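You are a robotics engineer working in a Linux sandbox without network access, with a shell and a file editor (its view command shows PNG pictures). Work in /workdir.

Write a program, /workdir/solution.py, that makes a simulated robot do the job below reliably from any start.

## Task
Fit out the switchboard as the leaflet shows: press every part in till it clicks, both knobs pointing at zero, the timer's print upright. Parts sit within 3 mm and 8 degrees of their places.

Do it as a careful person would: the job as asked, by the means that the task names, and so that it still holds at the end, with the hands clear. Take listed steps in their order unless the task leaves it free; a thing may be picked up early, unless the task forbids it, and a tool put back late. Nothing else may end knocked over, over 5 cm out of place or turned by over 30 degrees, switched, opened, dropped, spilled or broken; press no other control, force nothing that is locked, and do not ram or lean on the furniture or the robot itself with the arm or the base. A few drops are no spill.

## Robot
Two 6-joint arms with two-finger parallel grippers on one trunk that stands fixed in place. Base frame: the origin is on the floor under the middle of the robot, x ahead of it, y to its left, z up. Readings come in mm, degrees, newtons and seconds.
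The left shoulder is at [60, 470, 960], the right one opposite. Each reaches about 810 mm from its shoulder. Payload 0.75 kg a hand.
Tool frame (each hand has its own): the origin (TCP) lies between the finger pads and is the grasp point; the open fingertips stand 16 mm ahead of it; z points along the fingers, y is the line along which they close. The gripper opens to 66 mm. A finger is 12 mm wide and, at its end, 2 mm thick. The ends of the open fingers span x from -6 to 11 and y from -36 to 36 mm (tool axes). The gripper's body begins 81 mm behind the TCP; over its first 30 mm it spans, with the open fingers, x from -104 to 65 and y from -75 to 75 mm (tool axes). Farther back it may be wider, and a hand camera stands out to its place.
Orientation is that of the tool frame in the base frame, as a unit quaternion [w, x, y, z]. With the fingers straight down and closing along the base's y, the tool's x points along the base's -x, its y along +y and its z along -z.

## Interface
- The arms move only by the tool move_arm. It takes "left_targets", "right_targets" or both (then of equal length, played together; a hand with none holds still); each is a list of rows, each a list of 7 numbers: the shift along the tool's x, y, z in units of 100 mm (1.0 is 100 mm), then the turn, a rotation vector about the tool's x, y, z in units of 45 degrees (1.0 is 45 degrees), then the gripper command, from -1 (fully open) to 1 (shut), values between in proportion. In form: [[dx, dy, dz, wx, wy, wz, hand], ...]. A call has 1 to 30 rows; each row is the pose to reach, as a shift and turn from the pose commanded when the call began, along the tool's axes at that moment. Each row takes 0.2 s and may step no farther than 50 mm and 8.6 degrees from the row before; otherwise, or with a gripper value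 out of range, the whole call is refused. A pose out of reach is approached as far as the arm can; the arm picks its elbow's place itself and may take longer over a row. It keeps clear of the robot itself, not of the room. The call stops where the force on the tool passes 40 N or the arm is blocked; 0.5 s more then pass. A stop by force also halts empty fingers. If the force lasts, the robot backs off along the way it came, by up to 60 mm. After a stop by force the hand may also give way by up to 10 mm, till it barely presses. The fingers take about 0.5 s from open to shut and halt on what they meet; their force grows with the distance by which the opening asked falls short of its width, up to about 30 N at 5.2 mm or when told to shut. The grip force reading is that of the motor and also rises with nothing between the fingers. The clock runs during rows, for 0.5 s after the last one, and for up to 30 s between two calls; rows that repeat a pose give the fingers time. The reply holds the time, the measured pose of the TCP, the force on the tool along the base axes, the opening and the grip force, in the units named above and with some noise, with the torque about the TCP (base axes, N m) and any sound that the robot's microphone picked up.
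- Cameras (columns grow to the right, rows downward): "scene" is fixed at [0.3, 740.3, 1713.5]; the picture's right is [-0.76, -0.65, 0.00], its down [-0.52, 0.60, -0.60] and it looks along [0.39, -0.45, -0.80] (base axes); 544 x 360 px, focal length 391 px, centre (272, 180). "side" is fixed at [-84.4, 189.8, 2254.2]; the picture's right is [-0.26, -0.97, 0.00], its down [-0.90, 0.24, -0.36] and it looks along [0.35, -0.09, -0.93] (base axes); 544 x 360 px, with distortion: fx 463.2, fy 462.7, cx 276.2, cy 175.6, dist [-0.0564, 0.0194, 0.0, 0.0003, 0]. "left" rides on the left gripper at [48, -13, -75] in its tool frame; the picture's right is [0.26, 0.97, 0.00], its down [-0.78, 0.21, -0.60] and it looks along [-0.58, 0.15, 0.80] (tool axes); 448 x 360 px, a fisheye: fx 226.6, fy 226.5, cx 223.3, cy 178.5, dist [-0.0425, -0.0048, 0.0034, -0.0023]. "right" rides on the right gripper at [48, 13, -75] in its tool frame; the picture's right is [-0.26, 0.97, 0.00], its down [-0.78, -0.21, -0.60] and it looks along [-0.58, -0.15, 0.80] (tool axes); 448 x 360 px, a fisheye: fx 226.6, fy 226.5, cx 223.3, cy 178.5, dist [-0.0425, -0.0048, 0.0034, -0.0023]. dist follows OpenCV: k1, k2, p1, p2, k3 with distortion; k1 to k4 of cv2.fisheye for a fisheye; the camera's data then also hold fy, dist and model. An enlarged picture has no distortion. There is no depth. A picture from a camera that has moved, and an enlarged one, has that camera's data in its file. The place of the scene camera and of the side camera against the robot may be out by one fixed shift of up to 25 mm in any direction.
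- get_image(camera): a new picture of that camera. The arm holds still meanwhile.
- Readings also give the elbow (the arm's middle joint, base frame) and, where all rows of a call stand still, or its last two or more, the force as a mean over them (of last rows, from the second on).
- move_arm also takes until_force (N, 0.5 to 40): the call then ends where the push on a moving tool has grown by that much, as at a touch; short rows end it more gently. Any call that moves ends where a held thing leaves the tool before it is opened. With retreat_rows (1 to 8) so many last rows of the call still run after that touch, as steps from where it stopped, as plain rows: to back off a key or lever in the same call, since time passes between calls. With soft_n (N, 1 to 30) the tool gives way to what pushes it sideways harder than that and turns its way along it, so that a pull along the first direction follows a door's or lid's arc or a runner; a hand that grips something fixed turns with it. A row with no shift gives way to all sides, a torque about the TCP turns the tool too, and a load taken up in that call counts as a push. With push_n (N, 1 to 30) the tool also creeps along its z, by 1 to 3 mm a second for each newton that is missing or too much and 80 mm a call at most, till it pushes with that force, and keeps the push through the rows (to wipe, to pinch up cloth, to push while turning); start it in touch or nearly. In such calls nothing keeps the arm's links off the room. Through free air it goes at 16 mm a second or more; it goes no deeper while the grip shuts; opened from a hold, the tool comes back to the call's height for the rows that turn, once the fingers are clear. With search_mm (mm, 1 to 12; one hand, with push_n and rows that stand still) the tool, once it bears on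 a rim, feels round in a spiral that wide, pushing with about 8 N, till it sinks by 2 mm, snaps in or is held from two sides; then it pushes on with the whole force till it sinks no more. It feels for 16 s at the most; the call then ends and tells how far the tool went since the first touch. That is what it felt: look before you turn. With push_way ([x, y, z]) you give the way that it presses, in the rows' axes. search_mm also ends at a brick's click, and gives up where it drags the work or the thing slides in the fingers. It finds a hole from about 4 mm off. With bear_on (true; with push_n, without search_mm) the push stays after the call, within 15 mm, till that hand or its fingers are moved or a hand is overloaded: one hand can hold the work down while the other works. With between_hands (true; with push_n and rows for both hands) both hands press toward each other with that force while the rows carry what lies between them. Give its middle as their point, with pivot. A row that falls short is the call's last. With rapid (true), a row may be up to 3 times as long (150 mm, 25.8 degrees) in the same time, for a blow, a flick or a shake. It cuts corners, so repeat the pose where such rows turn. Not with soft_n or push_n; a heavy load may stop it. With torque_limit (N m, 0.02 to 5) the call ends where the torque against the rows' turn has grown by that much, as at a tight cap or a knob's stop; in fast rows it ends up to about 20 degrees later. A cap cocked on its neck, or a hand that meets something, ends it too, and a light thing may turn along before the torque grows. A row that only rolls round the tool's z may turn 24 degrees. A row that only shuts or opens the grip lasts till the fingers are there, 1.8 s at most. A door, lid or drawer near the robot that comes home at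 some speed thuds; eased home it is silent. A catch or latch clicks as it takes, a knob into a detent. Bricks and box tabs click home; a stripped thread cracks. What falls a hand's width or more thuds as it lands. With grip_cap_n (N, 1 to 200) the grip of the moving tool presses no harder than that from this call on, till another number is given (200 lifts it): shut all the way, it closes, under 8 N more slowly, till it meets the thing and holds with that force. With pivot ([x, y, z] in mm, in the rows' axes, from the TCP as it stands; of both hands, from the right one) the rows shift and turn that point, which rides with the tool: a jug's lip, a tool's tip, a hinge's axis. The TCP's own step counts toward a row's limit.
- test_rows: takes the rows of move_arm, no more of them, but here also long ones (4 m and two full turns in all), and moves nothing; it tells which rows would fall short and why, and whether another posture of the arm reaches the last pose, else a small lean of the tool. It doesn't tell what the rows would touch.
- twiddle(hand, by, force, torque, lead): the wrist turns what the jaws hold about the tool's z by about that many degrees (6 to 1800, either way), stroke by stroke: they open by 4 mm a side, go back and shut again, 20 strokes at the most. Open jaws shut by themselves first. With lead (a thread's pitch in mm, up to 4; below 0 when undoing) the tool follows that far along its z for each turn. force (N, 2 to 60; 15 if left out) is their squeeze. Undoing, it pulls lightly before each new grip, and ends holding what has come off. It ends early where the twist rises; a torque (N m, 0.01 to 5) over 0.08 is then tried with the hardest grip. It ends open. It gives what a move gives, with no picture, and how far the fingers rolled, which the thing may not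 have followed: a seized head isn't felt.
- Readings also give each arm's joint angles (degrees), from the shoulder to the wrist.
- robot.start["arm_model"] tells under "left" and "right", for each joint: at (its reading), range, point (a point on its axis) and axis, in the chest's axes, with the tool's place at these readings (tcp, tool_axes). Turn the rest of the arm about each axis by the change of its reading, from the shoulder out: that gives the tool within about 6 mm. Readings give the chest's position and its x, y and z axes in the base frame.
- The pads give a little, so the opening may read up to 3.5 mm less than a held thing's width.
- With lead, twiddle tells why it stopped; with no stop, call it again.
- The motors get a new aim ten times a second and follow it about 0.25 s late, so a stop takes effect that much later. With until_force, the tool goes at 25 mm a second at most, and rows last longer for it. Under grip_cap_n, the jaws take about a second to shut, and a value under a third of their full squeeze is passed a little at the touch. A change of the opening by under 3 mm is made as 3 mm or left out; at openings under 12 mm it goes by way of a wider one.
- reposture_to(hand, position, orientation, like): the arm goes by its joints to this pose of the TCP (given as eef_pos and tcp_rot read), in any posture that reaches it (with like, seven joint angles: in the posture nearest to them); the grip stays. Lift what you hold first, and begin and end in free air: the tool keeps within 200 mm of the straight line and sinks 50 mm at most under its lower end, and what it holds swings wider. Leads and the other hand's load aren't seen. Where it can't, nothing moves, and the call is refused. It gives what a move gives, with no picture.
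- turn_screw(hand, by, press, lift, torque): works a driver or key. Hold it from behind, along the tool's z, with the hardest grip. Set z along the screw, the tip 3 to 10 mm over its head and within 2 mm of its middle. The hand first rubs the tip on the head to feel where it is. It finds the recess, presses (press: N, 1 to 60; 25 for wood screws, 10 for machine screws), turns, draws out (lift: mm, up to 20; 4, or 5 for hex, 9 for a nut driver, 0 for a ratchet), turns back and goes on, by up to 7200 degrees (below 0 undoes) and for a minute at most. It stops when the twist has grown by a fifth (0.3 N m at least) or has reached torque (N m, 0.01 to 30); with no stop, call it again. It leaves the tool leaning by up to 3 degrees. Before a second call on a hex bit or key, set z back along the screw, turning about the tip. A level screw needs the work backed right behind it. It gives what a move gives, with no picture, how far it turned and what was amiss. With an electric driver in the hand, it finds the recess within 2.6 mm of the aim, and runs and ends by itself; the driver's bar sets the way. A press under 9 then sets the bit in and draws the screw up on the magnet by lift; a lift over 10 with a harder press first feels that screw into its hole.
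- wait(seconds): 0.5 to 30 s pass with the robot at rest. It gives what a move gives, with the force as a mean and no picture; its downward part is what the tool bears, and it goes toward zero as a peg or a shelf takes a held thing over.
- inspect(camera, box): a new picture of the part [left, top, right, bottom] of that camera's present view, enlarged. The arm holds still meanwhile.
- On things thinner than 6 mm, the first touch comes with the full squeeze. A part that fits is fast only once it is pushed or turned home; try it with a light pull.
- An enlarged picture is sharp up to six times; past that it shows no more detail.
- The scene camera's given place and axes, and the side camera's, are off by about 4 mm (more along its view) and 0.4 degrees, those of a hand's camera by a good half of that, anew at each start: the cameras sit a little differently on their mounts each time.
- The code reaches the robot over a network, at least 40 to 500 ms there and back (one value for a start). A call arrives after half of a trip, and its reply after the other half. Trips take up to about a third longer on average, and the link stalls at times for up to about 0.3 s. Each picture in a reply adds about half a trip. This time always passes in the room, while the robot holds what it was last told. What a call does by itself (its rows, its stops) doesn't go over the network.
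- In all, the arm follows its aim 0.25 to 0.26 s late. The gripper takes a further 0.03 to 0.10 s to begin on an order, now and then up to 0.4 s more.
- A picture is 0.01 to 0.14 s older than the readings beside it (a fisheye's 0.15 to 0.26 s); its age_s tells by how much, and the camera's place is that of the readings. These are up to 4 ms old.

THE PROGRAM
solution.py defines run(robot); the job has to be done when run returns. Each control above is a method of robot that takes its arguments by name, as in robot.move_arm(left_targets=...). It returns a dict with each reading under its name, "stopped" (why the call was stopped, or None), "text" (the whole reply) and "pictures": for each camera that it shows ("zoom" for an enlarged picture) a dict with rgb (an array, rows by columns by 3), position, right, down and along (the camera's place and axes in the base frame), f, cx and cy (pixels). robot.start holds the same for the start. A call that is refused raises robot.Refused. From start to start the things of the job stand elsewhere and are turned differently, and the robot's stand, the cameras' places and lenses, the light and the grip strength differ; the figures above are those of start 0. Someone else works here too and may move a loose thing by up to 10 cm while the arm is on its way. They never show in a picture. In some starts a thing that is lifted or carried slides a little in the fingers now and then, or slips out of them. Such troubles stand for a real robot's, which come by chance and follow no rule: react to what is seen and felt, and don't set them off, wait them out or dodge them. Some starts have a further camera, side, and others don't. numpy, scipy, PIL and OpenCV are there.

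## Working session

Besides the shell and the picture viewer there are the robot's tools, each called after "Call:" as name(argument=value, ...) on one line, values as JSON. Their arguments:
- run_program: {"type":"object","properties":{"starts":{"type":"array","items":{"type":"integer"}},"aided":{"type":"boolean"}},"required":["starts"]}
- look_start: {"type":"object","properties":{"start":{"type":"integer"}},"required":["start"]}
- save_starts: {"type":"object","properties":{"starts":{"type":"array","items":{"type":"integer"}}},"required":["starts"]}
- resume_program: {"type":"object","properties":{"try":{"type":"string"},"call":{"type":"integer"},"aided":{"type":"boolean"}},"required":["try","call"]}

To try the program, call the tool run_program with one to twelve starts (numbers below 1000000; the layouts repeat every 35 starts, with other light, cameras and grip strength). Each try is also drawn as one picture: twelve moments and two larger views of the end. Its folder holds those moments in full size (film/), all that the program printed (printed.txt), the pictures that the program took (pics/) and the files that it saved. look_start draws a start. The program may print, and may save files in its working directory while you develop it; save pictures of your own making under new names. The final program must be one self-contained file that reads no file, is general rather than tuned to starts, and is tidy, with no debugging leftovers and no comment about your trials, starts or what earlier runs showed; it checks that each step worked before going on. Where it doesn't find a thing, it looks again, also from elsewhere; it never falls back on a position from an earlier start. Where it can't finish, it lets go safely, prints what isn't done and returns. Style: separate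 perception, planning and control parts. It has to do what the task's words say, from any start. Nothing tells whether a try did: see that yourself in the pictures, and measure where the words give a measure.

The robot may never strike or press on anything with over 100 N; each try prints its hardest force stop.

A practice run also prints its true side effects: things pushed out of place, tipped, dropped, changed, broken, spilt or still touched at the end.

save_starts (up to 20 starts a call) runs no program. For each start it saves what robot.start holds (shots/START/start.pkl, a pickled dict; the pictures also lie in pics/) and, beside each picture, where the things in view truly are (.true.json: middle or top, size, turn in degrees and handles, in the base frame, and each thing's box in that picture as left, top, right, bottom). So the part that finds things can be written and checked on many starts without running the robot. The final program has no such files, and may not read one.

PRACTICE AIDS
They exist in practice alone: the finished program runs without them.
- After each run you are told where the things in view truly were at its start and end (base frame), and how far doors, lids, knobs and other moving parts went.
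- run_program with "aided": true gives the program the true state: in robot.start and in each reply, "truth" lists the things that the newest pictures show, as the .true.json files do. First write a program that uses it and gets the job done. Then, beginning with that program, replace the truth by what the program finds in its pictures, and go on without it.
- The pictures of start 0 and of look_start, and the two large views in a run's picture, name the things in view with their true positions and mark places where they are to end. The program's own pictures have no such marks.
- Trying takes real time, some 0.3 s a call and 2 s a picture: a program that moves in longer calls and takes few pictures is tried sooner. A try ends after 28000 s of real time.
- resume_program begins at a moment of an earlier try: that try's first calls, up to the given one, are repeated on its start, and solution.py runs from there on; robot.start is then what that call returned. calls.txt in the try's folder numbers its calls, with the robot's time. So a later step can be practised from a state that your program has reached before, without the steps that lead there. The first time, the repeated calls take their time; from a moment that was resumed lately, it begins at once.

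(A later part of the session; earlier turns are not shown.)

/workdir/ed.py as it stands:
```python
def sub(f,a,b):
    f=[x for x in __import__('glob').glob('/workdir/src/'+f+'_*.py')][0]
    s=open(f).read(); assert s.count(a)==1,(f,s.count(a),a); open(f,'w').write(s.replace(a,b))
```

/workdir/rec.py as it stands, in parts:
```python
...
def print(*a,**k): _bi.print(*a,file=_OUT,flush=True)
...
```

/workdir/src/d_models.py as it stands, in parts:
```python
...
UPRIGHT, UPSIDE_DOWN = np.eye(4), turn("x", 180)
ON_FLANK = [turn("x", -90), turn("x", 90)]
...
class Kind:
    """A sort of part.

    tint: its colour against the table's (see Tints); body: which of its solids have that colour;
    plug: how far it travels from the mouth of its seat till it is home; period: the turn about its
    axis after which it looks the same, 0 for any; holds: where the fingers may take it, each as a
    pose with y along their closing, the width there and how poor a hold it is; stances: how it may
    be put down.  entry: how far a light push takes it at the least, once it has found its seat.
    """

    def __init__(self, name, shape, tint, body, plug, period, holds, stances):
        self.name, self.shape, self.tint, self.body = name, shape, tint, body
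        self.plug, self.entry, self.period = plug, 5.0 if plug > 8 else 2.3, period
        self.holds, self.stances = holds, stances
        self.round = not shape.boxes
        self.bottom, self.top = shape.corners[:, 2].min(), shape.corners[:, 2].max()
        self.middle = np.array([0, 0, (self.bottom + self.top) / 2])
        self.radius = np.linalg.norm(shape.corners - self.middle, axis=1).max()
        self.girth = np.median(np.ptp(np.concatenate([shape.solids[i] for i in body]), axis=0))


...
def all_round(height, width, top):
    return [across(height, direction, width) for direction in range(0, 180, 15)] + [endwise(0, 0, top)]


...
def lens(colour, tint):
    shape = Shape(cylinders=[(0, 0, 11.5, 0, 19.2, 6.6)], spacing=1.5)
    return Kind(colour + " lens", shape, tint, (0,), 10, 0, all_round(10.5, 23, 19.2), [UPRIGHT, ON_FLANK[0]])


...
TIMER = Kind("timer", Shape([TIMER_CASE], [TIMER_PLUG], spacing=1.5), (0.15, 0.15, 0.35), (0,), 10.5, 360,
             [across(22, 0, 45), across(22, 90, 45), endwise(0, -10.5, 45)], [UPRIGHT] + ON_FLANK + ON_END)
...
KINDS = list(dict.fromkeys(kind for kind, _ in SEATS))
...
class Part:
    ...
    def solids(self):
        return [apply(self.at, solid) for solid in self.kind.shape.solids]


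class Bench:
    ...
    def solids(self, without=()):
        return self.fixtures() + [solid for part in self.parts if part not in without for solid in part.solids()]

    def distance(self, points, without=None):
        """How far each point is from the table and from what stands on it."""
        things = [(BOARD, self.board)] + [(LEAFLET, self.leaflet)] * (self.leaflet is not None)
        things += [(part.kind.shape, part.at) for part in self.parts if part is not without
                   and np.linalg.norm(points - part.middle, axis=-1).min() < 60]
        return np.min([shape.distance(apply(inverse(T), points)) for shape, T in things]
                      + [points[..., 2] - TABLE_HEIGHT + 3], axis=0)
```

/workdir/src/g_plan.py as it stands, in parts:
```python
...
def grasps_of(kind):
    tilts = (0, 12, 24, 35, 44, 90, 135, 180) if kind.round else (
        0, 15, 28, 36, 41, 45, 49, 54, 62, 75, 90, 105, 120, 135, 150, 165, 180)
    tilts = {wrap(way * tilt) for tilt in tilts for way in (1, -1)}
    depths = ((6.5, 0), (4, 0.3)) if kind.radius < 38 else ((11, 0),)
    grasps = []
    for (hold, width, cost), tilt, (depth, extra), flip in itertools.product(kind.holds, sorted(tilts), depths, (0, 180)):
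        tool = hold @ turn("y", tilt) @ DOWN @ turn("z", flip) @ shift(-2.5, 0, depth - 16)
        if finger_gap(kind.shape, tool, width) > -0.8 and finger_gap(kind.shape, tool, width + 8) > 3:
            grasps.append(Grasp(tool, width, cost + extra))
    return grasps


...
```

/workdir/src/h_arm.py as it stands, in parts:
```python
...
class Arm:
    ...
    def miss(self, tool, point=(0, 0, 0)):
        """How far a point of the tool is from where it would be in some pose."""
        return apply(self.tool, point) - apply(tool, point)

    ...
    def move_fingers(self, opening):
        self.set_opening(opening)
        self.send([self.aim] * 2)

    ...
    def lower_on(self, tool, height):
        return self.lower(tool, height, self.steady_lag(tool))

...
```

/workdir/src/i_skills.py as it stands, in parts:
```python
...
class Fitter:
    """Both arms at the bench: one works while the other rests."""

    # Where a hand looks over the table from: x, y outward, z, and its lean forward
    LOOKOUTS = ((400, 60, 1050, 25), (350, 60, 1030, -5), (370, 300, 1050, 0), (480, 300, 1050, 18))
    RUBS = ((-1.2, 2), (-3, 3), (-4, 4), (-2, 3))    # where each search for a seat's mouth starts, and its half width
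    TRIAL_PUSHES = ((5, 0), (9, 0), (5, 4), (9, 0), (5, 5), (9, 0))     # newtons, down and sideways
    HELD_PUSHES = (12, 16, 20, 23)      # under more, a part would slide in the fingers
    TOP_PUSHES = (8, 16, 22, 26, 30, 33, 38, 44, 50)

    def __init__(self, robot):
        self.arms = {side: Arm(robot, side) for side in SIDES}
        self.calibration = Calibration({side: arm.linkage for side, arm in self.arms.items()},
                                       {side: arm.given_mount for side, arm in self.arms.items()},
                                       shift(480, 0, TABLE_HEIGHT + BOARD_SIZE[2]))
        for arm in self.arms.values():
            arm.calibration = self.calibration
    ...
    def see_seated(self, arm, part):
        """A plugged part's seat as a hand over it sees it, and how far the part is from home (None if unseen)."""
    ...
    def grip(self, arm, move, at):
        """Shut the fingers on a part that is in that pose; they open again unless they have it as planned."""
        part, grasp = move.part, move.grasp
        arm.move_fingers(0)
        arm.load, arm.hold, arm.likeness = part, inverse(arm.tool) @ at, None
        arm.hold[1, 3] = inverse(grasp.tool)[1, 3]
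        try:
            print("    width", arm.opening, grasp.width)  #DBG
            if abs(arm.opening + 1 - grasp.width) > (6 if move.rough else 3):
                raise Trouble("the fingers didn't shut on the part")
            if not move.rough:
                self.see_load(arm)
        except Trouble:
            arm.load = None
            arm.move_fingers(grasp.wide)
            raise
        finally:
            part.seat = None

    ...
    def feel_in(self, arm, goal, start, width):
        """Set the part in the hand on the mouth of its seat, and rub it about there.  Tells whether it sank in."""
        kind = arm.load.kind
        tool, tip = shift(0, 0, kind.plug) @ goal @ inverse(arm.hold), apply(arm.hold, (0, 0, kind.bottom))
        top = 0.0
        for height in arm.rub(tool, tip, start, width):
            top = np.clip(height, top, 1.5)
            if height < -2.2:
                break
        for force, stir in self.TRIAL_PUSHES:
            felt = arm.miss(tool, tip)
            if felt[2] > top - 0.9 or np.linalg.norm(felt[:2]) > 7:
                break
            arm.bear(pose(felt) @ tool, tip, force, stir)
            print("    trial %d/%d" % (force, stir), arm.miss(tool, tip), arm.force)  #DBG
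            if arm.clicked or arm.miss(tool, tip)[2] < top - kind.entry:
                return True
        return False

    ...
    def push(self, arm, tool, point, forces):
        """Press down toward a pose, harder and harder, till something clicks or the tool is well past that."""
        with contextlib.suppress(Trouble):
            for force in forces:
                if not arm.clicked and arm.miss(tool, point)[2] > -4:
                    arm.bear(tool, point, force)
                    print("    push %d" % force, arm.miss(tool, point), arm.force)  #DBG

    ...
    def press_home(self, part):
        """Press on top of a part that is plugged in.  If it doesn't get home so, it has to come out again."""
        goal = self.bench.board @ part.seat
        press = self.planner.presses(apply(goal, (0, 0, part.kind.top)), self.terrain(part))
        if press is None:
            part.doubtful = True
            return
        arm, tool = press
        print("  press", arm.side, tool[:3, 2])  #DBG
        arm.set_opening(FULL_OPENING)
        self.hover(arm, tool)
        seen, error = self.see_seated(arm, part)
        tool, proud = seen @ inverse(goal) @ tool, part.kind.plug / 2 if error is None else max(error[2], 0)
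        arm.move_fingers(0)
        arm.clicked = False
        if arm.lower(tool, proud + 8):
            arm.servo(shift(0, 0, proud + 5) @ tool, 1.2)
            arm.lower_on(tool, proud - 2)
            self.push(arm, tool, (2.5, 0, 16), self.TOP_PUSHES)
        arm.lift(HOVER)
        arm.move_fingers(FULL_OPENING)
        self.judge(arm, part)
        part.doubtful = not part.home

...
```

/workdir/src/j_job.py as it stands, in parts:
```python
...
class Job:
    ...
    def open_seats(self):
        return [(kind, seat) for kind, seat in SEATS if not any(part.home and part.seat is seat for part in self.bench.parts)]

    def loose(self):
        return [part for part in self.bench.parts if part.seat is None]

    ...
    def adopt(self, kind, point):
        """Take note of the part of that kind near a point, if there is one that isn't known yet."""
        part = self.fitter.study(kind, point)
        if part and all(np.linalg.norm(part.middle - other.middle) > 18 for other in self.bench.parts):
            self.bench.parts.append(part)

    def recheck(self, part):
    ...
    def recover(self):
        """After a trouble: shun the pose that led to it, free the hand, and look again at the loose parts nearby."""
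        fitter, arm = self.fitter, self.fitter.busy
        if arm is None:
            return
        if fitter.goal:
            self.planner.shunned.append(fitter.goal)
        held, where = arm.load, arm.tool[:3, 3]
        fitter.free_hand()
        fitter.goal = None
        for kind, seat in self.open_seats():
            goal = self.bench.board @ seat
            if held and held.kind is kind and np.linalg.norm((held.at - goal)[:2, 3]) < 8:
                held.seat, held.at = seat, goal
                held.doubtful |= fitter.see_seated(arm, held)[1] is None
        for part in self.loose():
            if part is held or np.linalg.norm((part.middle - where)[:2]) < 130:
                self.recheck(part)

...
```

```bash
cd /workdir; cat > edit3.py <<'EOF'
from ed import sub
sub('d','''    plug: how far it travels from the mouth of its seat till it is home; period: the turn about its
    axis after which it looks the same, 0 for any; holds: where the fingers may take it, each as a
    pose with y along their closing, the width there and how poor a hold it is; stances: how it may
    be put down.  entry: how far a light push takes it at the least, once it has found its seat.
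    """

    def __init__(self, name, shape, tint, body, plug, period, holds, stances):
        self.name, self.shape, self.tint, self.body = name, shape, tint, body
        self.plug, self.entry, self.period = plug, 5.0 if plug > 8 else 2.3, period
''','''    plug: how far it travels from the mouth of its seat till it is home; period: the turn about its
    axis after which it looks the same, 0 for any; holds: where the fingers may take it, each as a
    pose with y along their closing, the width there and how poor a hold it is; stances: how it may
    be put down; nudge: the push that it bears on one edge without turning in the fingers.
    entry: how far a nudge takes it at the least, once it has found its seat.
    """

    def __init__(self, name, shape, tint, body, plug, period, holds, stances, nudge=9):
        self.name, self.shape, self.tint, self.body = name, shape, tint, body
        self.plug, self.period, self.nudge = plug, period, nudge
        self.entry = 5.0 if plug > 8 else 2.3
''')
sub('d','''all_round(10.5, 23, 19.2), [UPRIGHT, ON_FLANK[0]])''','''all_round(10.5, 23, 19.2), [UPRIGHT, ON_FLANK[0]], 5)''')
sub('g','''    depths = ((6.5, 0), (4, 0.3)) if kind.radius < 38 else ((11, 0),)
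''','''    depths = ((11, 0),) if kind is TIMER else ((8.2, -0.3),) * kind.round + ((6.5, 0), (4, 0.3))
''')
sub('i','''    TRIAL_PUSHES = ((5, 0), (9, 0), (5, 4), (9, 0), (5, 5), (9, 0))     # newtons, down and sideways
    HELD_PUSHES = (12, 16, 20, 23)      # under more, a part would slide in the fingers
''','''    HELD_PUSHES = (12, 16, 20, 23)      # newtons; under more, a part would slide in the fingers
''')
sub('i','for force, stir in self.TRIAL_PUSHES:','for force, stir in ((5, 0), (kind.nudge, 0), (4, 3), (kind.nudge, 0), (4, 4), (kind.nudge, 0)):')
sub('i','''    TOP_PUSHES = (8, 16, 22, 26, 30, 33, 38, 44, 50)''','''    TOP_PUSHES = (16, 22, 26, 30, 33, 38, 44, 50)''')
sub('i','''            arm.lower_on(tool, proud - 2)
            self.push(arm, tool, (2.5, 0, 16), self.TOP_PUSHES)
''','''            arm.lower_on(tool, proud - 2)
            self.push(arm, tool, tips, (8, 8))
            cocked = part.kind.round and arm.miss(tool, tips)[2] > 3.2      # a hard push would flip it off
            self.push(arm, tool, tips, () if cocked else self.TOP_PUSHES)
''')
sub('i','''        arm.move_fingers(0)
        arm.clicked = False
''','''        arm.move_fingers(0)
        arm.clicked, tips = False, (2.5, 0, 16)
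''')
sub('j','''        for kind, seat in self.open_seats():
            goal = self.bench.board @ seat
            if held and held.kind is kind and np.linalg.norm((held.at - goal)[:2, 3]) < 8:
                held.seat, held.at = seat, goal
                held.doubtful |= fitter.see_seated(arm, held)[1] is None
''','''        for part, (kind, seat) in itertools.product(self.loose(), self.open_seats()):
            goal = self.bench.board @ seat
            if part.kind is kind and np.linalg.norm((part.at - goal)[:2, 3]) < 10:
                part.seat, part.at = seat, goal
''')
sub('j','''        if part and all(np.linalg.norm(part.middle - other.middle) > 18 for other in self.bench.parts):
            self.bench.parts.append(part)
''','''        if part and self.bench.has_room_for(part):
            self.bench.parts.append(part)
''')
sub('d','''    def distance(self, points, without=None):''','''    def has_room_for(self, part):
        """Whether the core of a part is clear of all that is known."""
        return self.distance(np.concatenate([(solid + solid.mean(0)) / 2 for solid in part.solids()])).min() > 0

    def distance(self, points, without=None):''')
EOF
python edit3.py; grep -n "radius" src/g_plan.py | head; python - <<'EOF'
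import os; os.chdir('/workdir')
from dev import *
for k in KINDS: print(k.name,k.radius,len(grasps_of(k)))
EOF
```

```text
193:        chosen, free = [], (room > kind.radius + 8) & (reaches.min(0) < 640)
porcelain fuse 32.38826948140329 676
small fuse 26.551836094703507 664
relay 28.552583070538468 768
timer 42.08770604345169 192
red lens 14.980320423809365 1092
yellow lens 14.980320423809365 1092
green lens 14.980320423809365 1092
knob 16.57173798972214 1092
```

```bash
cd /workdir && cat mk.sh && wc -l src/*.py && ls runs | tail -20 && cat exp8.py
```

```text
#!/bin/bash
cd /workdir; awk 1 src/[a-z]_*.py "$@" rec.py > solution.py; python3 -m py_compile solution.py
    68 src/a_geom.py
   122 src/b_shape.py
   131 src/c_view.py
   209 src/d_models.py
   344 src/e_find.py
   156 src/f_kin.py
   381 src/g_plan.py
   245 src/h_arm.py
   369 src/i_skills.py
   190 src/j_job.py
  2215 total
019_start0
020_start37
020_start38
020_start39
020_start40
020_start41
020_start44
020_start45
020_start49
021_start37
022_start14
022_start5
023_start1
023_start13
023_start14
023_start15
023_start7
023_start8
024_start14
024_start15
_feel=Fitter.feel_in; _rng=np.random.default_rng(1); _tested=set()
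def feel(self,arm,goal,start,width):
    kind=arm.load.kind
    if id(arm.load) not in _tested:
        _tested.add(id(arm.load))
        for t in range(7 if kind.round else 4):
            a=_rng.uniform(0,6.28); r=(1.8 if t else 0); off=np.array([r*np.cos(a),r*np.sin(a),0])
            print('  TRIAL',kind.name,off)
            ok=_feel(self,arm,pose(off)@goal,-1.2,2); print('  RESULT',ok,ok and not arm.clicked and self.stands_in(arm,goal))
            if arm.clicked: return True
            arm.lift(22)
            arm.lower(goal@inverse(arm.hold),kind.plug+7); self.see_load(arm)
    return _feel(self,arm,goal,start,width)
Fitter.feel_in=feel
def do(self):
    self.persist(2,self.get_bearings)
    for i in (0,2,3,6,7,8): self.persist(6,self.advance,*SEATS[i])
Job.do=do
```

```bash
cd /workdir && cat src/i_skills.py
```

```text
# ======================================================================================
# Control: the skills that the job is made of.
# ======================================================================================

class Fitter:
    """Both arms at the bench: one works while the other rests."""

    # Where a hand looks over the table from: x, y outward, z, and its lean forward
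    LOOKOUTS = ((400, 60, 1050, 25), (350, 60, 1030, -5), (370, 300, 1050, 0), (480, 300, 1050, 18))
    RUBS = ((-1.2, 2), (-3, 3), (-4, 4), (-2, 3))    # where each search for a seat's mouth starts, and its half width
    HELD_PUSHES = (12, 16, 20, 23)      # newtons; under more, a part would slide in the fingers
    TOP_PUSHES = (16, 22, 26, 30, 33, 38, 44, 50)

    def __init__(self, robot):
        self.arms = {side: Arm(robot, side) for side in SIDES}
        self.calibration = Calibration({side: arm.linkage for side, arm in self.arms.items()},
                                       {side: arm.given_mount for side, arm in self.arms.items()},
                                       shift(480, 0, TABLE_HEIGHT + BOARD_SIZE[2]))
        for arm in self.arms.values():
            arm.calibration = self.calibration
        self.bench = Bench(self.calibration)
        self.planner = Planner(self.arms, self.bench)
        self.busy = self.goal = None        # the arm at work, and the pose that it is making for

    def terrain(self, *without):
        return Terrain(self.bench.solids(without))

    def rest(self):
        if self.busy:
            self.busy.set_opening(FULL_OPENING)
            self.travel(self.busy, self.busy.rest)
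            self.busy = None

    def travel(self, arm, q):
        """Bring an arm to some joint angles, clear of everything on the table."""
        if arm is not self.busy:
            self.rest()
            self.busy = arm
        load = apply(arm.hold, arm.load.kind.shape.corners) if arm.load else ()
        opening = max(arm.opening, (1 - arm.grip) / 2 * FULL_OPENING)
        way = self.planner.route(arm.side, arm.q, q, self.terrain(arm.load), opening, load)
        if way is None:
            raise Trouble("no free way")
        arm.play([point - arm.lag(point, 0) for point in way + [q]])
        if arm.astray or abs(arm.q - q).max() > 2:
            print("      travel miss", arm.q - q)  #DBG
            arm.reset(q - arm.lag(q, 0))

    def hover(self, arm, tool):
        self.goal = (arm.side, tool)
        self.travel(arm, arm.joints_for(shift(0, 0, HOVER) @ tool))

    # ---- Looking

    def calibrate(self, arm):
        """Find the board with an arm's camera, and the arm's errors from how it sees the board in many postures."""
        for x, y in ((370, 110), (350, 250), (400, -30)):
            self.rest()
            self.busy = arm
            q = arm.joints_for(shift(x, arm.outward * y, 1040) @ turn("y", -5) @ DOWN)
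            arm.play([q, q])
            sight = arm.look()
            T, support, spread = search_board(*sight, lean=4)
            print(arm.side, "board %.2f" % support, T[:3, 3])  #DBG
            if support > 0.33:
                break
        else:
            raise Trouble("the board isn't in sight")
        self.calibration.add(arm.side, arm.q, inverse(sight[1]) @ T, spread)
        supports = []  #DBG
        for q in self.planner.calibration_poses(arm, self.terrain(), 7):
            self.travel(arm, q)
            sight = arm.look()
            T, support, spread = fit_shape([sight], BOARD, self.bench.board, (8, 8, 8, 2, 2, 2), (14, 9, 5, 3, 2))
            supports.append(support)  #DBG
            if support > 0.45:
                self.calibration.add(arm.side, arm.q, inverse(sight[1]) @ T, spread)
        print("   ", np.array(supports), self.calibration.offsets(arm.side))  #DBG

    def overlook(self, arm, aside=0.0):
        """Sights of the table from an arm's lookouts."""
        sights = []
        for x, y, z, lean in self.LOOKOUTS:
            tool = shift(x, arm.outward * (y + aside) + self.bench.board[1, 3] / 2, z) @ turn("y", -lean) @ DOWN
            q, cost = self.planner.free_poses(arm, tool[None], self.terrain(), 3)
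            if np.isfinite(cost[0]):
                arm.set_opening(FULL_OPENING)
                self.travel(arm, q[0])
                sights.append(arm.look())
        return sights

    def study(self, kind, point):
        """The part of that kind near a point, from close looks, or None if there is none."""
        part, facing, eyes, doubt = None, None, [], 1.0
        for _ in range(4):
            viewpoint = self.planner.viewpoint(point, self.terrain(), eyes, facing)
            if viewpoint is None:
                break
            arm, q = viewpoint
            arm.set_opening(FULL_OPENING)
            self.travel(arm, q)
            sight = arm.look(point, kind.radius + 35)
            eyes.append(sight[1][:3, 3])
            T, quality = Closeup(sight, self.bench, kind, point).locate()
            dbg_save("study %s %.2f" % (kind.name, quality), sight, (kind.shape, T))  #DBG
            print("  study", kind.name, arm.side, point, "%.2f" % quality, dbg_error(kind, T), marks_show(sight, kind, T))  #DBG
            if quality > 0.55:
                part = Part(kind, grounded(kind, T), doubtful=not marks_show(sight, kind, T))
                point, facing, doubt = part.middle, T[:3, 2], 0.0
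                if not part.doubtful:
                    break
            else:
                facing, doubt = None, doubt + (1.0 if quality < 0.35 else 0.4)
                if doubt >= 2:
                    return None
        return part

    def see_loose(self, arm, part):
        """The pose of a part on the table, as a hand over it sees it."""
        closeup = Closeup(arm.look(part.middle, part.kind.radius + 25), self.bench, part.kind, part.middle)
        guesses = [part.at] + closeup.guesses(settled_attitudes(part.kind, part.at))
        T, quality = max(map(closeup.fit, guesses), key=lambda fit: fit[1])
        dbg_save("pick %.2f" % quality, closeup.sight, (part.kind.shape, T))  #DBG
        print("    see %.2f" % quality, (T - part.at)[:3, 3], "%.1f" % gap(T, part.at)[1], dbg_error(part.kind, T))  #DBG
        if quality < 0.45:
            raise Trouble("the part isn't where it was")
        return T

    def see_load(self, arm):
        """Measure how the part lies in the fingers; gives the sight."""
        kind, mount, before = arm.load.kind, self.calibration.mount(arm.side), arm.hold
        sight = arm.look(apply(arm.tool @ arm.hold, kind.middle - (0, 0, 6)), kind.radius + 18)
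        in_hand = (sight[0], mount, finger_cover(mount, arm.opening + 1.6, 0))
        if arm.likeness is None:
            arm.likeness = Likeness(in_hand, kind, arm.hold)
            arm.hold, support = arm.likeness.hold, arm.likeness.support
        else:
            arm.hold, support = arm.likeness.track(in_hand)
        if kind is KNOB:
            arm.hold = arm.hold @ turn("z", read_pointer(in_hand, arm.hold) or 0)
        dbg_save("held %.2f" % support, sight, (kind.shape, arm.tool @ arm.hold))  #DBG
        print("    held %.1f %.2f" % (arm.opening, support), pose_step(inverse(before) @ arm.hold))  #DBG
        if support < 0.35:
            raise Trouble("the part isn't held as it should be")
        return sight

    def see_board(self, sights, guess, kind, at):
        """The board's pose as it shows in some sights, in which a part hides some of it."""
        T, support, _ = fit_shape([covered_by(sight, kind.shape, at) for sight in sights], BOARD, guess,
                                  (3, 3, 3, 1, 1, 1), (8, 5, 3, 2))
        print("    board %.2f" % support, pose_step(inverse(guess) @ T))  #DBG
        return T if support > 0.35 else guess

    def see_seated(self, arm, part):
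        """A plugged part's seat as a hand over it sees it, and how far the part is from home (None if unseen)."""
        board, kind = self.bench.board, part.kind
        sights = [arm.look(), arm.look(apply(board @ part.seat, kind.middle), kind.radius + 20)]
        goal = self.see_board(sights, board, kind, board @ part.seat) @ part.seat
        T, support = fit_seated(sights[1], kind, goal)
        dbg_save("seat %.2f" % support, sights[1], (kind.shape, T), (BOARD, goal @ inverse(part.seat)))  #DBG
        error = pose_step(inverse(goal) @ T)
        print("    seat %.2f" % support, error)  #DBG
        return goal, error if support > 0.45 and np.linalg.norm(error[:2]) < 4 else None

    # ---- Handling

    def pick(self, move):
        """Take a part.  Where it isn't quite as it was thought to be, only that is noted, and False given."""
        arm, part, grasp = self.arms[move.side], move.part, move.grasp
        arm.set_opening(grasp.wide)
        self.hover(arm, part.at @ grasp.tool)
        if part.seat is None:
            T = self.see_loose(arm, part)
            distance, angle = gap(part.at, grounded(part.kind, T))
            part.at = grounded(part.kind, T)
            if distance > 12 or angle > 7:
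                return False
        else:
            goal, error = self.see_seated(arm, part)
            T = shift(0, 0, part.kind.plug / 2 if error is None else error[2]) @ goal
        take = T @ grasp.tool
        arm.approach(take, 18, 1.5)
        if arm.lower_on(take, 1):
            arm.servo(take, 1.5, 3)
        print("    at pick", arm.miss(take), arm.force)  #DBG
        if gap(arm.tool, take)[0] > 5:
            raise Trouble("the hand doesn't get to the part")
        self.grip(arm, move, T)
        arm.lift(HOVER)
        if arm.opening < 4:
            raise Trouble("the part has slipped out")
        if not move.rough:
            self.see_load(arm)
        return True

    def grip(self, arm, move, at):
        """Shut the fingers on a part that is in that pose; they open again unless they have it as planned."""
        part, grasp = move.part, move.grasp
        arm.move_fingers(0)
        arm.load, arm.hold, arm.likeness = part, inverse(arm.tool) @ at, None
        arm.hold[1, 3] = inverse(grasp.tool)[1, 3]
        try:
            print("    width", arm.opening, grasp.width)  #DBG
            if abs(arm.opening + 1 - grasp.width) > (6 if move.rough else 3):
                raise Trouble("the fingers didn't shut on the part")
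            if not move.rough:
                self.see_load(arm)
        except Trouble:
            arm.load = None
            arm.move_fingers(grasp.wide)
            raise
        finally:
            part.seat = None

    def check_room(self, arm, move):
        """Make sure that the part is still well in the fingers, and that the hand has room where it is to go."""
        distance, angle = gap(inverse(arm.hold), move.grasp.tool)
        if distance > 3.5 or angle > 5:
            print("    off plan %.1f %.1f" % (distance, angle))  #DBG
            cost = self.planner.put_costs(arm, [shift(0, 0, 1.5) @ move.put], self.terrain(arm.load))[0]
            if distance > 8 or angle > 16 or np.isinf(cost):
                raise Trouble("the part lies wrongly in the fingers")

    def carry(self, arm, move):
        """Bring the part in the hand over the place where it is to go."""
        if move.rough:
            self.hover(arm, move.put @ inverse(arm.hold))
            return
        self.check_room(arm, move)
        for _ in range(3):
            self.hover(arm, move.put @ inverse(arm.hold))
            self.see_load(arm)
            self.check_room(arm, move)
            if gap(arm.tool, shift(0, 0, HOVER) @ move.put @ inverse(arm.hold))[0] < 15:
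                break

    def let_go(self, arm):
        arm.ease()
        arm.load.at = arm.tool @ arm.hold
        arm.move_fingers(arm.opening + 1 + 2 * RELEASE_ROOM)
        arm.load = None
        arm.lift(HOVER)

    def put_down(self, arm, place, anyhow=False):
        """Set the part in the hand down on the table, from over that place; with anyhow, wherever it comes to bear."""
        part, tool = arm.load, place @ inverse(arm.hold)
        if arm.lower(tool, 11, stage=7 if anyhow else 14):
            arm.servo(shift(0, 0, 8) @ tool, 2)
            lag = arm.steady_lag(tool)
            for depth in range(2, 26, 2):
                arm.lower(tool, -depth, lag)
                print("    put", arm.miss(tool), arm.force)  #DBG
                if arm.miss(tool)[2] > 2.5 - depth:
                    break
        if arm.miss(tool)[2] > 6 and not anyhow:
            raise Trouble("something is in the way")
        self.let_go(arm)
        part.at = grounded(part.kind, part.at)

    def feel_in(self, arm, goal, start, width):
        """Set the part in the hand on the mouth of its seat, and rub it about there.  Tells whether it sank in."""
        kind = arm.load.kind
        tool, tip = shift(0, 0, kind.plug) @ goal @ inverse(arm.hold), apply(arm.hold, (0, 0, kind.bottom))
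        top = 0.0
        for height in arm.rub(tool, tip, start, width):
            top = np.clip(height, top, 1.5)
            if height < -2.2:
                break
        for force, stir in ((5, 0), (kind.nudge, 0), (4, 3), (kind.nudge, 0), (4, 4), (kind.nudge, 0)):
            felt = arm.miss(tool, tip)
            if felt[2] > top - 0.9 or np.linalg.norm(felt[:2]) > 7:
                break
            arm.bear(pose(felt) @ tool, tip, force, stir)
            print("    trial %d/%d" % (force, stir), arm.miss(tool, tip), arm.force)  #DBG
            if arm.clicked or arm.miss(tool, tip)[2] < top - kind.entry:
                return True
        return False

    def stands_in(self, arm, goal):
        """Whether the part in the hand has truly sunk into its seat, and not just turned in the fingers."""
        self.see_load(arm)
        kind, error = arm.load.kind, pose_step(inverse(goal) @ arm.tool @ arm.hold)
        print("    stands", error)  #DBG
        return error[2] < kind.plug - kind.entry + 1.6 and np.linalg.norm(error[3:5]) < 8

    def push(self, arm, tool, point, forces):
        """Press down toward a pose, harder and harder, till something clicks or the tool is well past that."""
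        with contextlib.suppress(Trouble):
            for force in forces:
                if not arm.clicked and arm.miss(tool, point)[2] > -4:
                    arm.bear(tool, point, force)
                    print("    push %d" % force, arm.miss(tool, point), arm.force)  #DBG

    def plug_in(self, arm, move):
        """Plug the part in the hand into its seat, from over that, and let go of it."""
        part, kind, board = arm.load, arm.load.kind, self.bench.board
        place = inverse(board) @ move.put
        for start, width in self.RUBS:
            if not arm.lower(board @ place @ inverse(arm.hold), kind.plug + 7):
                raise Trouble("something is in the way")
            sights = [self.see_load(arm), arm.look()]
            self.check_room(arm, move)
            board = self.see_board(sights, board, kind, arm.tool @ arm.hold)
            goal, arm.clicked = board @ place, False
            if self.feel_in(arm, goal, start, width) and (arm.clicked or self.stands_in(arm, goal)):
                tool, origin = goal @ inverse(arm.hold), arm.hold[:3, 3]
                self.push(arm, pose(arm.miss(tool, origin) * [1, 1, 0]) @ tool, origin, self.HELD_PUSHES)
                part.seat = move.seat
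                self.let_go(arm)
                self.judge(arm, part)
                return
            arm.lift(22)
        raise Trouble("the part doesn't go in")

    def judge(self, arm, part):
        """Note whether a part that a hand has just left is home: it has clicked, and any marks point the right way."""
        part.at = self.bench.board @ part.seat
        if part.kind.period == 360:
            error = self.see_seated(arm, part)[1]
            part.doubtful = error is not None and abs(error[5]) > 6
        part.home = arm.clicked and not part.doubtful

    def press_home(self, part):
        """Press on top of a part that is plugged in.  If it doesn't get home so, it has to come out again."""
        goal = self.bench.board @ part.seat
        press = self.planner.presses(apply(goal, (0, 0, part.kind.top)), self.terrain(part))
        if press is None:
            part.doubtful = True
            return
        arm, tool = press
        print("  press", arm.side, tool[:3, 2])  #DBG
        arm.set_opening(FULL_OPENING)
        self.hover(arm, tool)
        seen, error = self.see_seated(arm, part)
        tool, proud = seen @ inverse(goal) @ tool, part.kind.plug / 2 if error is None else max(error[2], 0)
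        arm.move_fingers(0)
        arm.clicked, tips = False, (2.5, 0, 16)
        if arm.lower(tool, proud + 8):
            arm.servo(shift(0, 0, proud + 5) @ tool, 1.2)
            arm.lower_on(tool, proud - 2)
            self.push(arm, tool, tips, (8, 8))
            cocked = part.kind.round and arm.miss(tool, tips)[2] > 3.2      # a hard push would flip it off
            self.push(arm, tool, tips, () if cocked else self.TOP_PUSHES)
        arm.lift(HOVER)
        arm.move_fingers(FULL_OPENING)
        self.judge(arm, part)
        part.doubtful = not part.home

    def free_hand(self):
        """Lift the working hand clear, and set down whatever it still holds; what is stuck fast is left where it is."""
        arm = self.busy
        last_place = arm.load and arm.tool @ arm.hold
        if arm.load and arm.load.seat is not None:
            self.let_go(arm)
        try:
            arm.lift(30)
        except Trouble:
            if arm.load and arm.opening > 1.5:
                self.let_go(arm)
        if arm.load and arm.opening <= 1.5:
            arm.load.at, arm.load = last_place, None
        if arm.load:
            place = self.planner.way_out(arm, self.terrain(arm.load))
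            if place is None:
                raise Trouble("no place to put the part")
            self.hover(arm, place @ inverse(arm.hold))
            self.put_down(arm, place, anyhow=True)
```

```bash
cd /workdir && cat src/j_job.py
```

```text
# ======================================================================================
# The job.
# ======================================================================================

class Job:
    """Finds the parts, and fits them in the leaflet's order."""

    def __init__(self, robot):
        self.fitter = Fitter(robot)
        self.bench, self.planner = self.fitter.bench, self.fitter.planner
        self.unfound = []       # the kinds that were still missing after the last search

    def open_seats(self):
        return [(kind, seat) for kind, seat in SEATS if not any(part.home and part.seat is seat for part in self.bench.parts)]

    def loose(self):
        return [part for part in self.bench.parts if part.seat is None]

    def missing(self):
        """The kinds of which not all parts have been found."""
        return [kind for kind in KINDS if sum(part.kind is kind for part in self.bench.parts)
                < sum(wanted is kind for wanted, _ in SEATS)]

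    # ---- Keeping track of the parts

    def adopt(self, kind, point):
        """Take note of the part of that kind near a point, if there is one that isn't known yet."""
        part = self.fitter.study(kind, point)
        if part and self.bench.has_room_for(part):
            self.bench.parts.append(part)

    def recheck(self, part):
        self.bench.parts.remove(part)
        self.adopt(part.kind, apply(grounded(part.kind, part.at), part.kind.middle))

    def search(self):
        """Look over the table for the leaflet and the parts that are missing; if need be, again from elsewhere."""
        fitter, bench = self.fitter, self.bench
        for aside in (0, 70, -60):
            arms = sorted(fitter.arms.values(), key=lambda arm: arm is not fitter.busy)
            sights = [sight for arm in arms for sight in fitter.overlook(arm, aside)]
            if bench.leaflet is None:
                leaflet, support = find_leaflet(sights, bench)
                print("leaflet %.2f" % support, leaflet[:3, 3], "board", bench.board[:3, 3])  #DBG
                bench.leaflet = leaflet if support > 0.4 else None
            spots = [spot for sight in sights for spot in spot_parts(whole_table(sight, bench), self.missing())]
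            tried = []
            for _, kind, point in sorted(spots, key=lambda spot: -spot[0]):
                taken = [part.middle for part in bench.parts] + [at for other, at in tried if other is kind]
                if kind in self.missing() and all(np.linalg.norm((point - at)[:2]) > 25 for at in taken):
                    tried.append((kind, point))
                    self.adopt(kind, point)
            self.unfound = self.missing()
            if not self.unfound:
                return

    # ---- Choosing moves

    def seat_for(self, part):
        return next(seat for kind, seat in self.open_seats() if kind is part.kind)

    def make_room(self, part):
        """A move that takes away a neighbour which keeps the hand from a part, or None."""
        near = [other for other in self.loose() if other is not part and np.linalg.norm(other.middle - part.middle) < 120]
        return self.next_move([other for other in near if np.isfinite(
            self.planner.take_costs(part, self.fitter.terrain(part, other))).any()], gently=True)

    def next_move(self, parts, seat=None, gently=False):
        """The best move toward a seat for any of some parts, or None; with no seat, a move to a free place."""
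        def proper(part):
            return self.planner.plan(part, self.seat_for(part) if seat is None else seat, self.fitter.terrain(part),
                                     aside=seat is None or part.doubtful)

        def pinched(part, least_room=2):
            return self.planner.plan_pinch(part, self.seat_for(part), self.fitter.terrain(part), least_room)

        for way in (proper, pinched) + (() if gently else (self.make_room, functools.partial(pinched, least_room=-3))):
            moves = list(filter(None, map(way, parts)))
            if moves:
                return min(moves, key=lambda move: move.cost)
        return None

    # ---- Doing them

    def perform(self, move):
        fitter, part, arm = self.fitter, move.part, self.fitter.arms[move.side]
        print("==", part.kind.name, move.side, "stops", move.stops, "rough" * move.rough, "doubtful" * part.doubtful, "cost %.1f" % move.cost, "width %.0f" % move.grasp.width, "z", move.grasp.tool[:3, 2], "t=%d" % _CLOCK[0])  #DBG
        if not fitter.pick(move):
            return
        fitter.carry(arm, move)
        if move.stops:
            fitter.put_down(arm, move.put)
            if move.rough or part.doubtful:
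                self.recheck(part)
        else:
            fitter.plug_in(arm, move)

    def recover(self):
        """After a trouble: shun the pose that led to it, free the hand, and look again at the loose parts nearby."""
        fitter, arm = self.fitter, self.fitter.busy
        if arm is None:
            return
        if fitter.goal:
            self.planner.shunned.append(fitter.goal)
        held, where = arm.load, arm.tool[:3, 3]
        fitter.free_hand()
        fitter.goal = None
        for part, (kind, seat) in itertools.product(self.loose(), self.open_seats()):
            goal = self.bench.board @ seat
            if part.kind is kind and np.linalg.norm((part.at - goal)[:2, 3]) < 10:
                part.seat, part.at = seat, goal
        for part in self.loose():
            if part is held or np.linalg.norm((part.middle - where)[:2]) < 130:
                self.recheck(part)

    def attempt(self, step, *arguments):
        """Take a step, and recover if it goes wrong.  Gives False where the step tells that it has nothing to do."""
        try:
            return step(*arguments)
        except Trouble as trouble:
            print("  TROUBLE", trouble, "c%d" % _CALLS[0])  #DBG
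        for _ in range(3):
            try:  #DBG
                self.recover(); break  #DBG
            except Trouble as trouble:  #DBG
                print("  TROUBLE in recovery", trouble, "c%d" % _CALLS[0]); continue  #DBG
            with contextlib.suppress(Trouble):
                self.recover()
                break
        return True

    def get_bearings(self):
        """Calibrate an arm that isn't calibrated yet, or else look for the parts."""
        fitter = self.fitter
        fitter.rest()
        for arm in fitter.arms.values():
            if arm.astray:
                arm.reset(arm.rest)
        for arm in fitter.arms.values():
            fitter.calibrate(arm)
        self.search()
        return False

    def clear_ahead(self):
        """Bring a part into the open that would be out of reach behind the fitted ones."""
        fitted = [solid for kind, seat in SEATS for solid in Part(kind, self.bench.board @ seat).solids()]
        terrain = Terrain(self.bench.fixtures() + fitted)
        if self.missing() != self.unfound:
            self.search()
        move = self.next_move([part for part in self.loose() if np.isinf(self.planner.take_costs(part, terrain)).all()])
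        if move:
            self.perform(move)
        return move is not None

    def advance(self, kind, seat):
        """Make one move toward having a seat filled."""
        plugged = [part for part in self.bench.parts if part.seat is seat]
        if plugged and plugged[0].home:
            return False
        if plugged and not plugged[0].doubtful:
            self.fitter.press_home(plugged[0])
            return True
        if self.missing() != self.unfound or kind in self.unfound:
            self.search()
        move = self.next_move(plugged or [part for part in self.loose() if part.kind is kind], seat)
        if move:
            move.rough |= bool(plugged)
            self.perform(move)
        return move is not None

    def persist(self, tries, step, *arguments):
        """Repeat a step till it has nothing more to do, or the tries are used up.  Tells which."""
        return not all(self.attempt(step, *arguments) for _ in range(tries))

    def do(self):
        if self.persist(2, self.get_bearings):
            self.persist(10, self.clear_ahead)
            for _ in range(2):
                for kind, seat in self.open_seats():
                    self.persist(12, self.advance, kind, seat)
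        self.persist(3, self.fitter.rest)


def run(robot):
    job = Job(robot)
    job.do()
    for kind, _ in job.open_seats():
        print(f"Not done: a {kind.name} isn't fitted")
```

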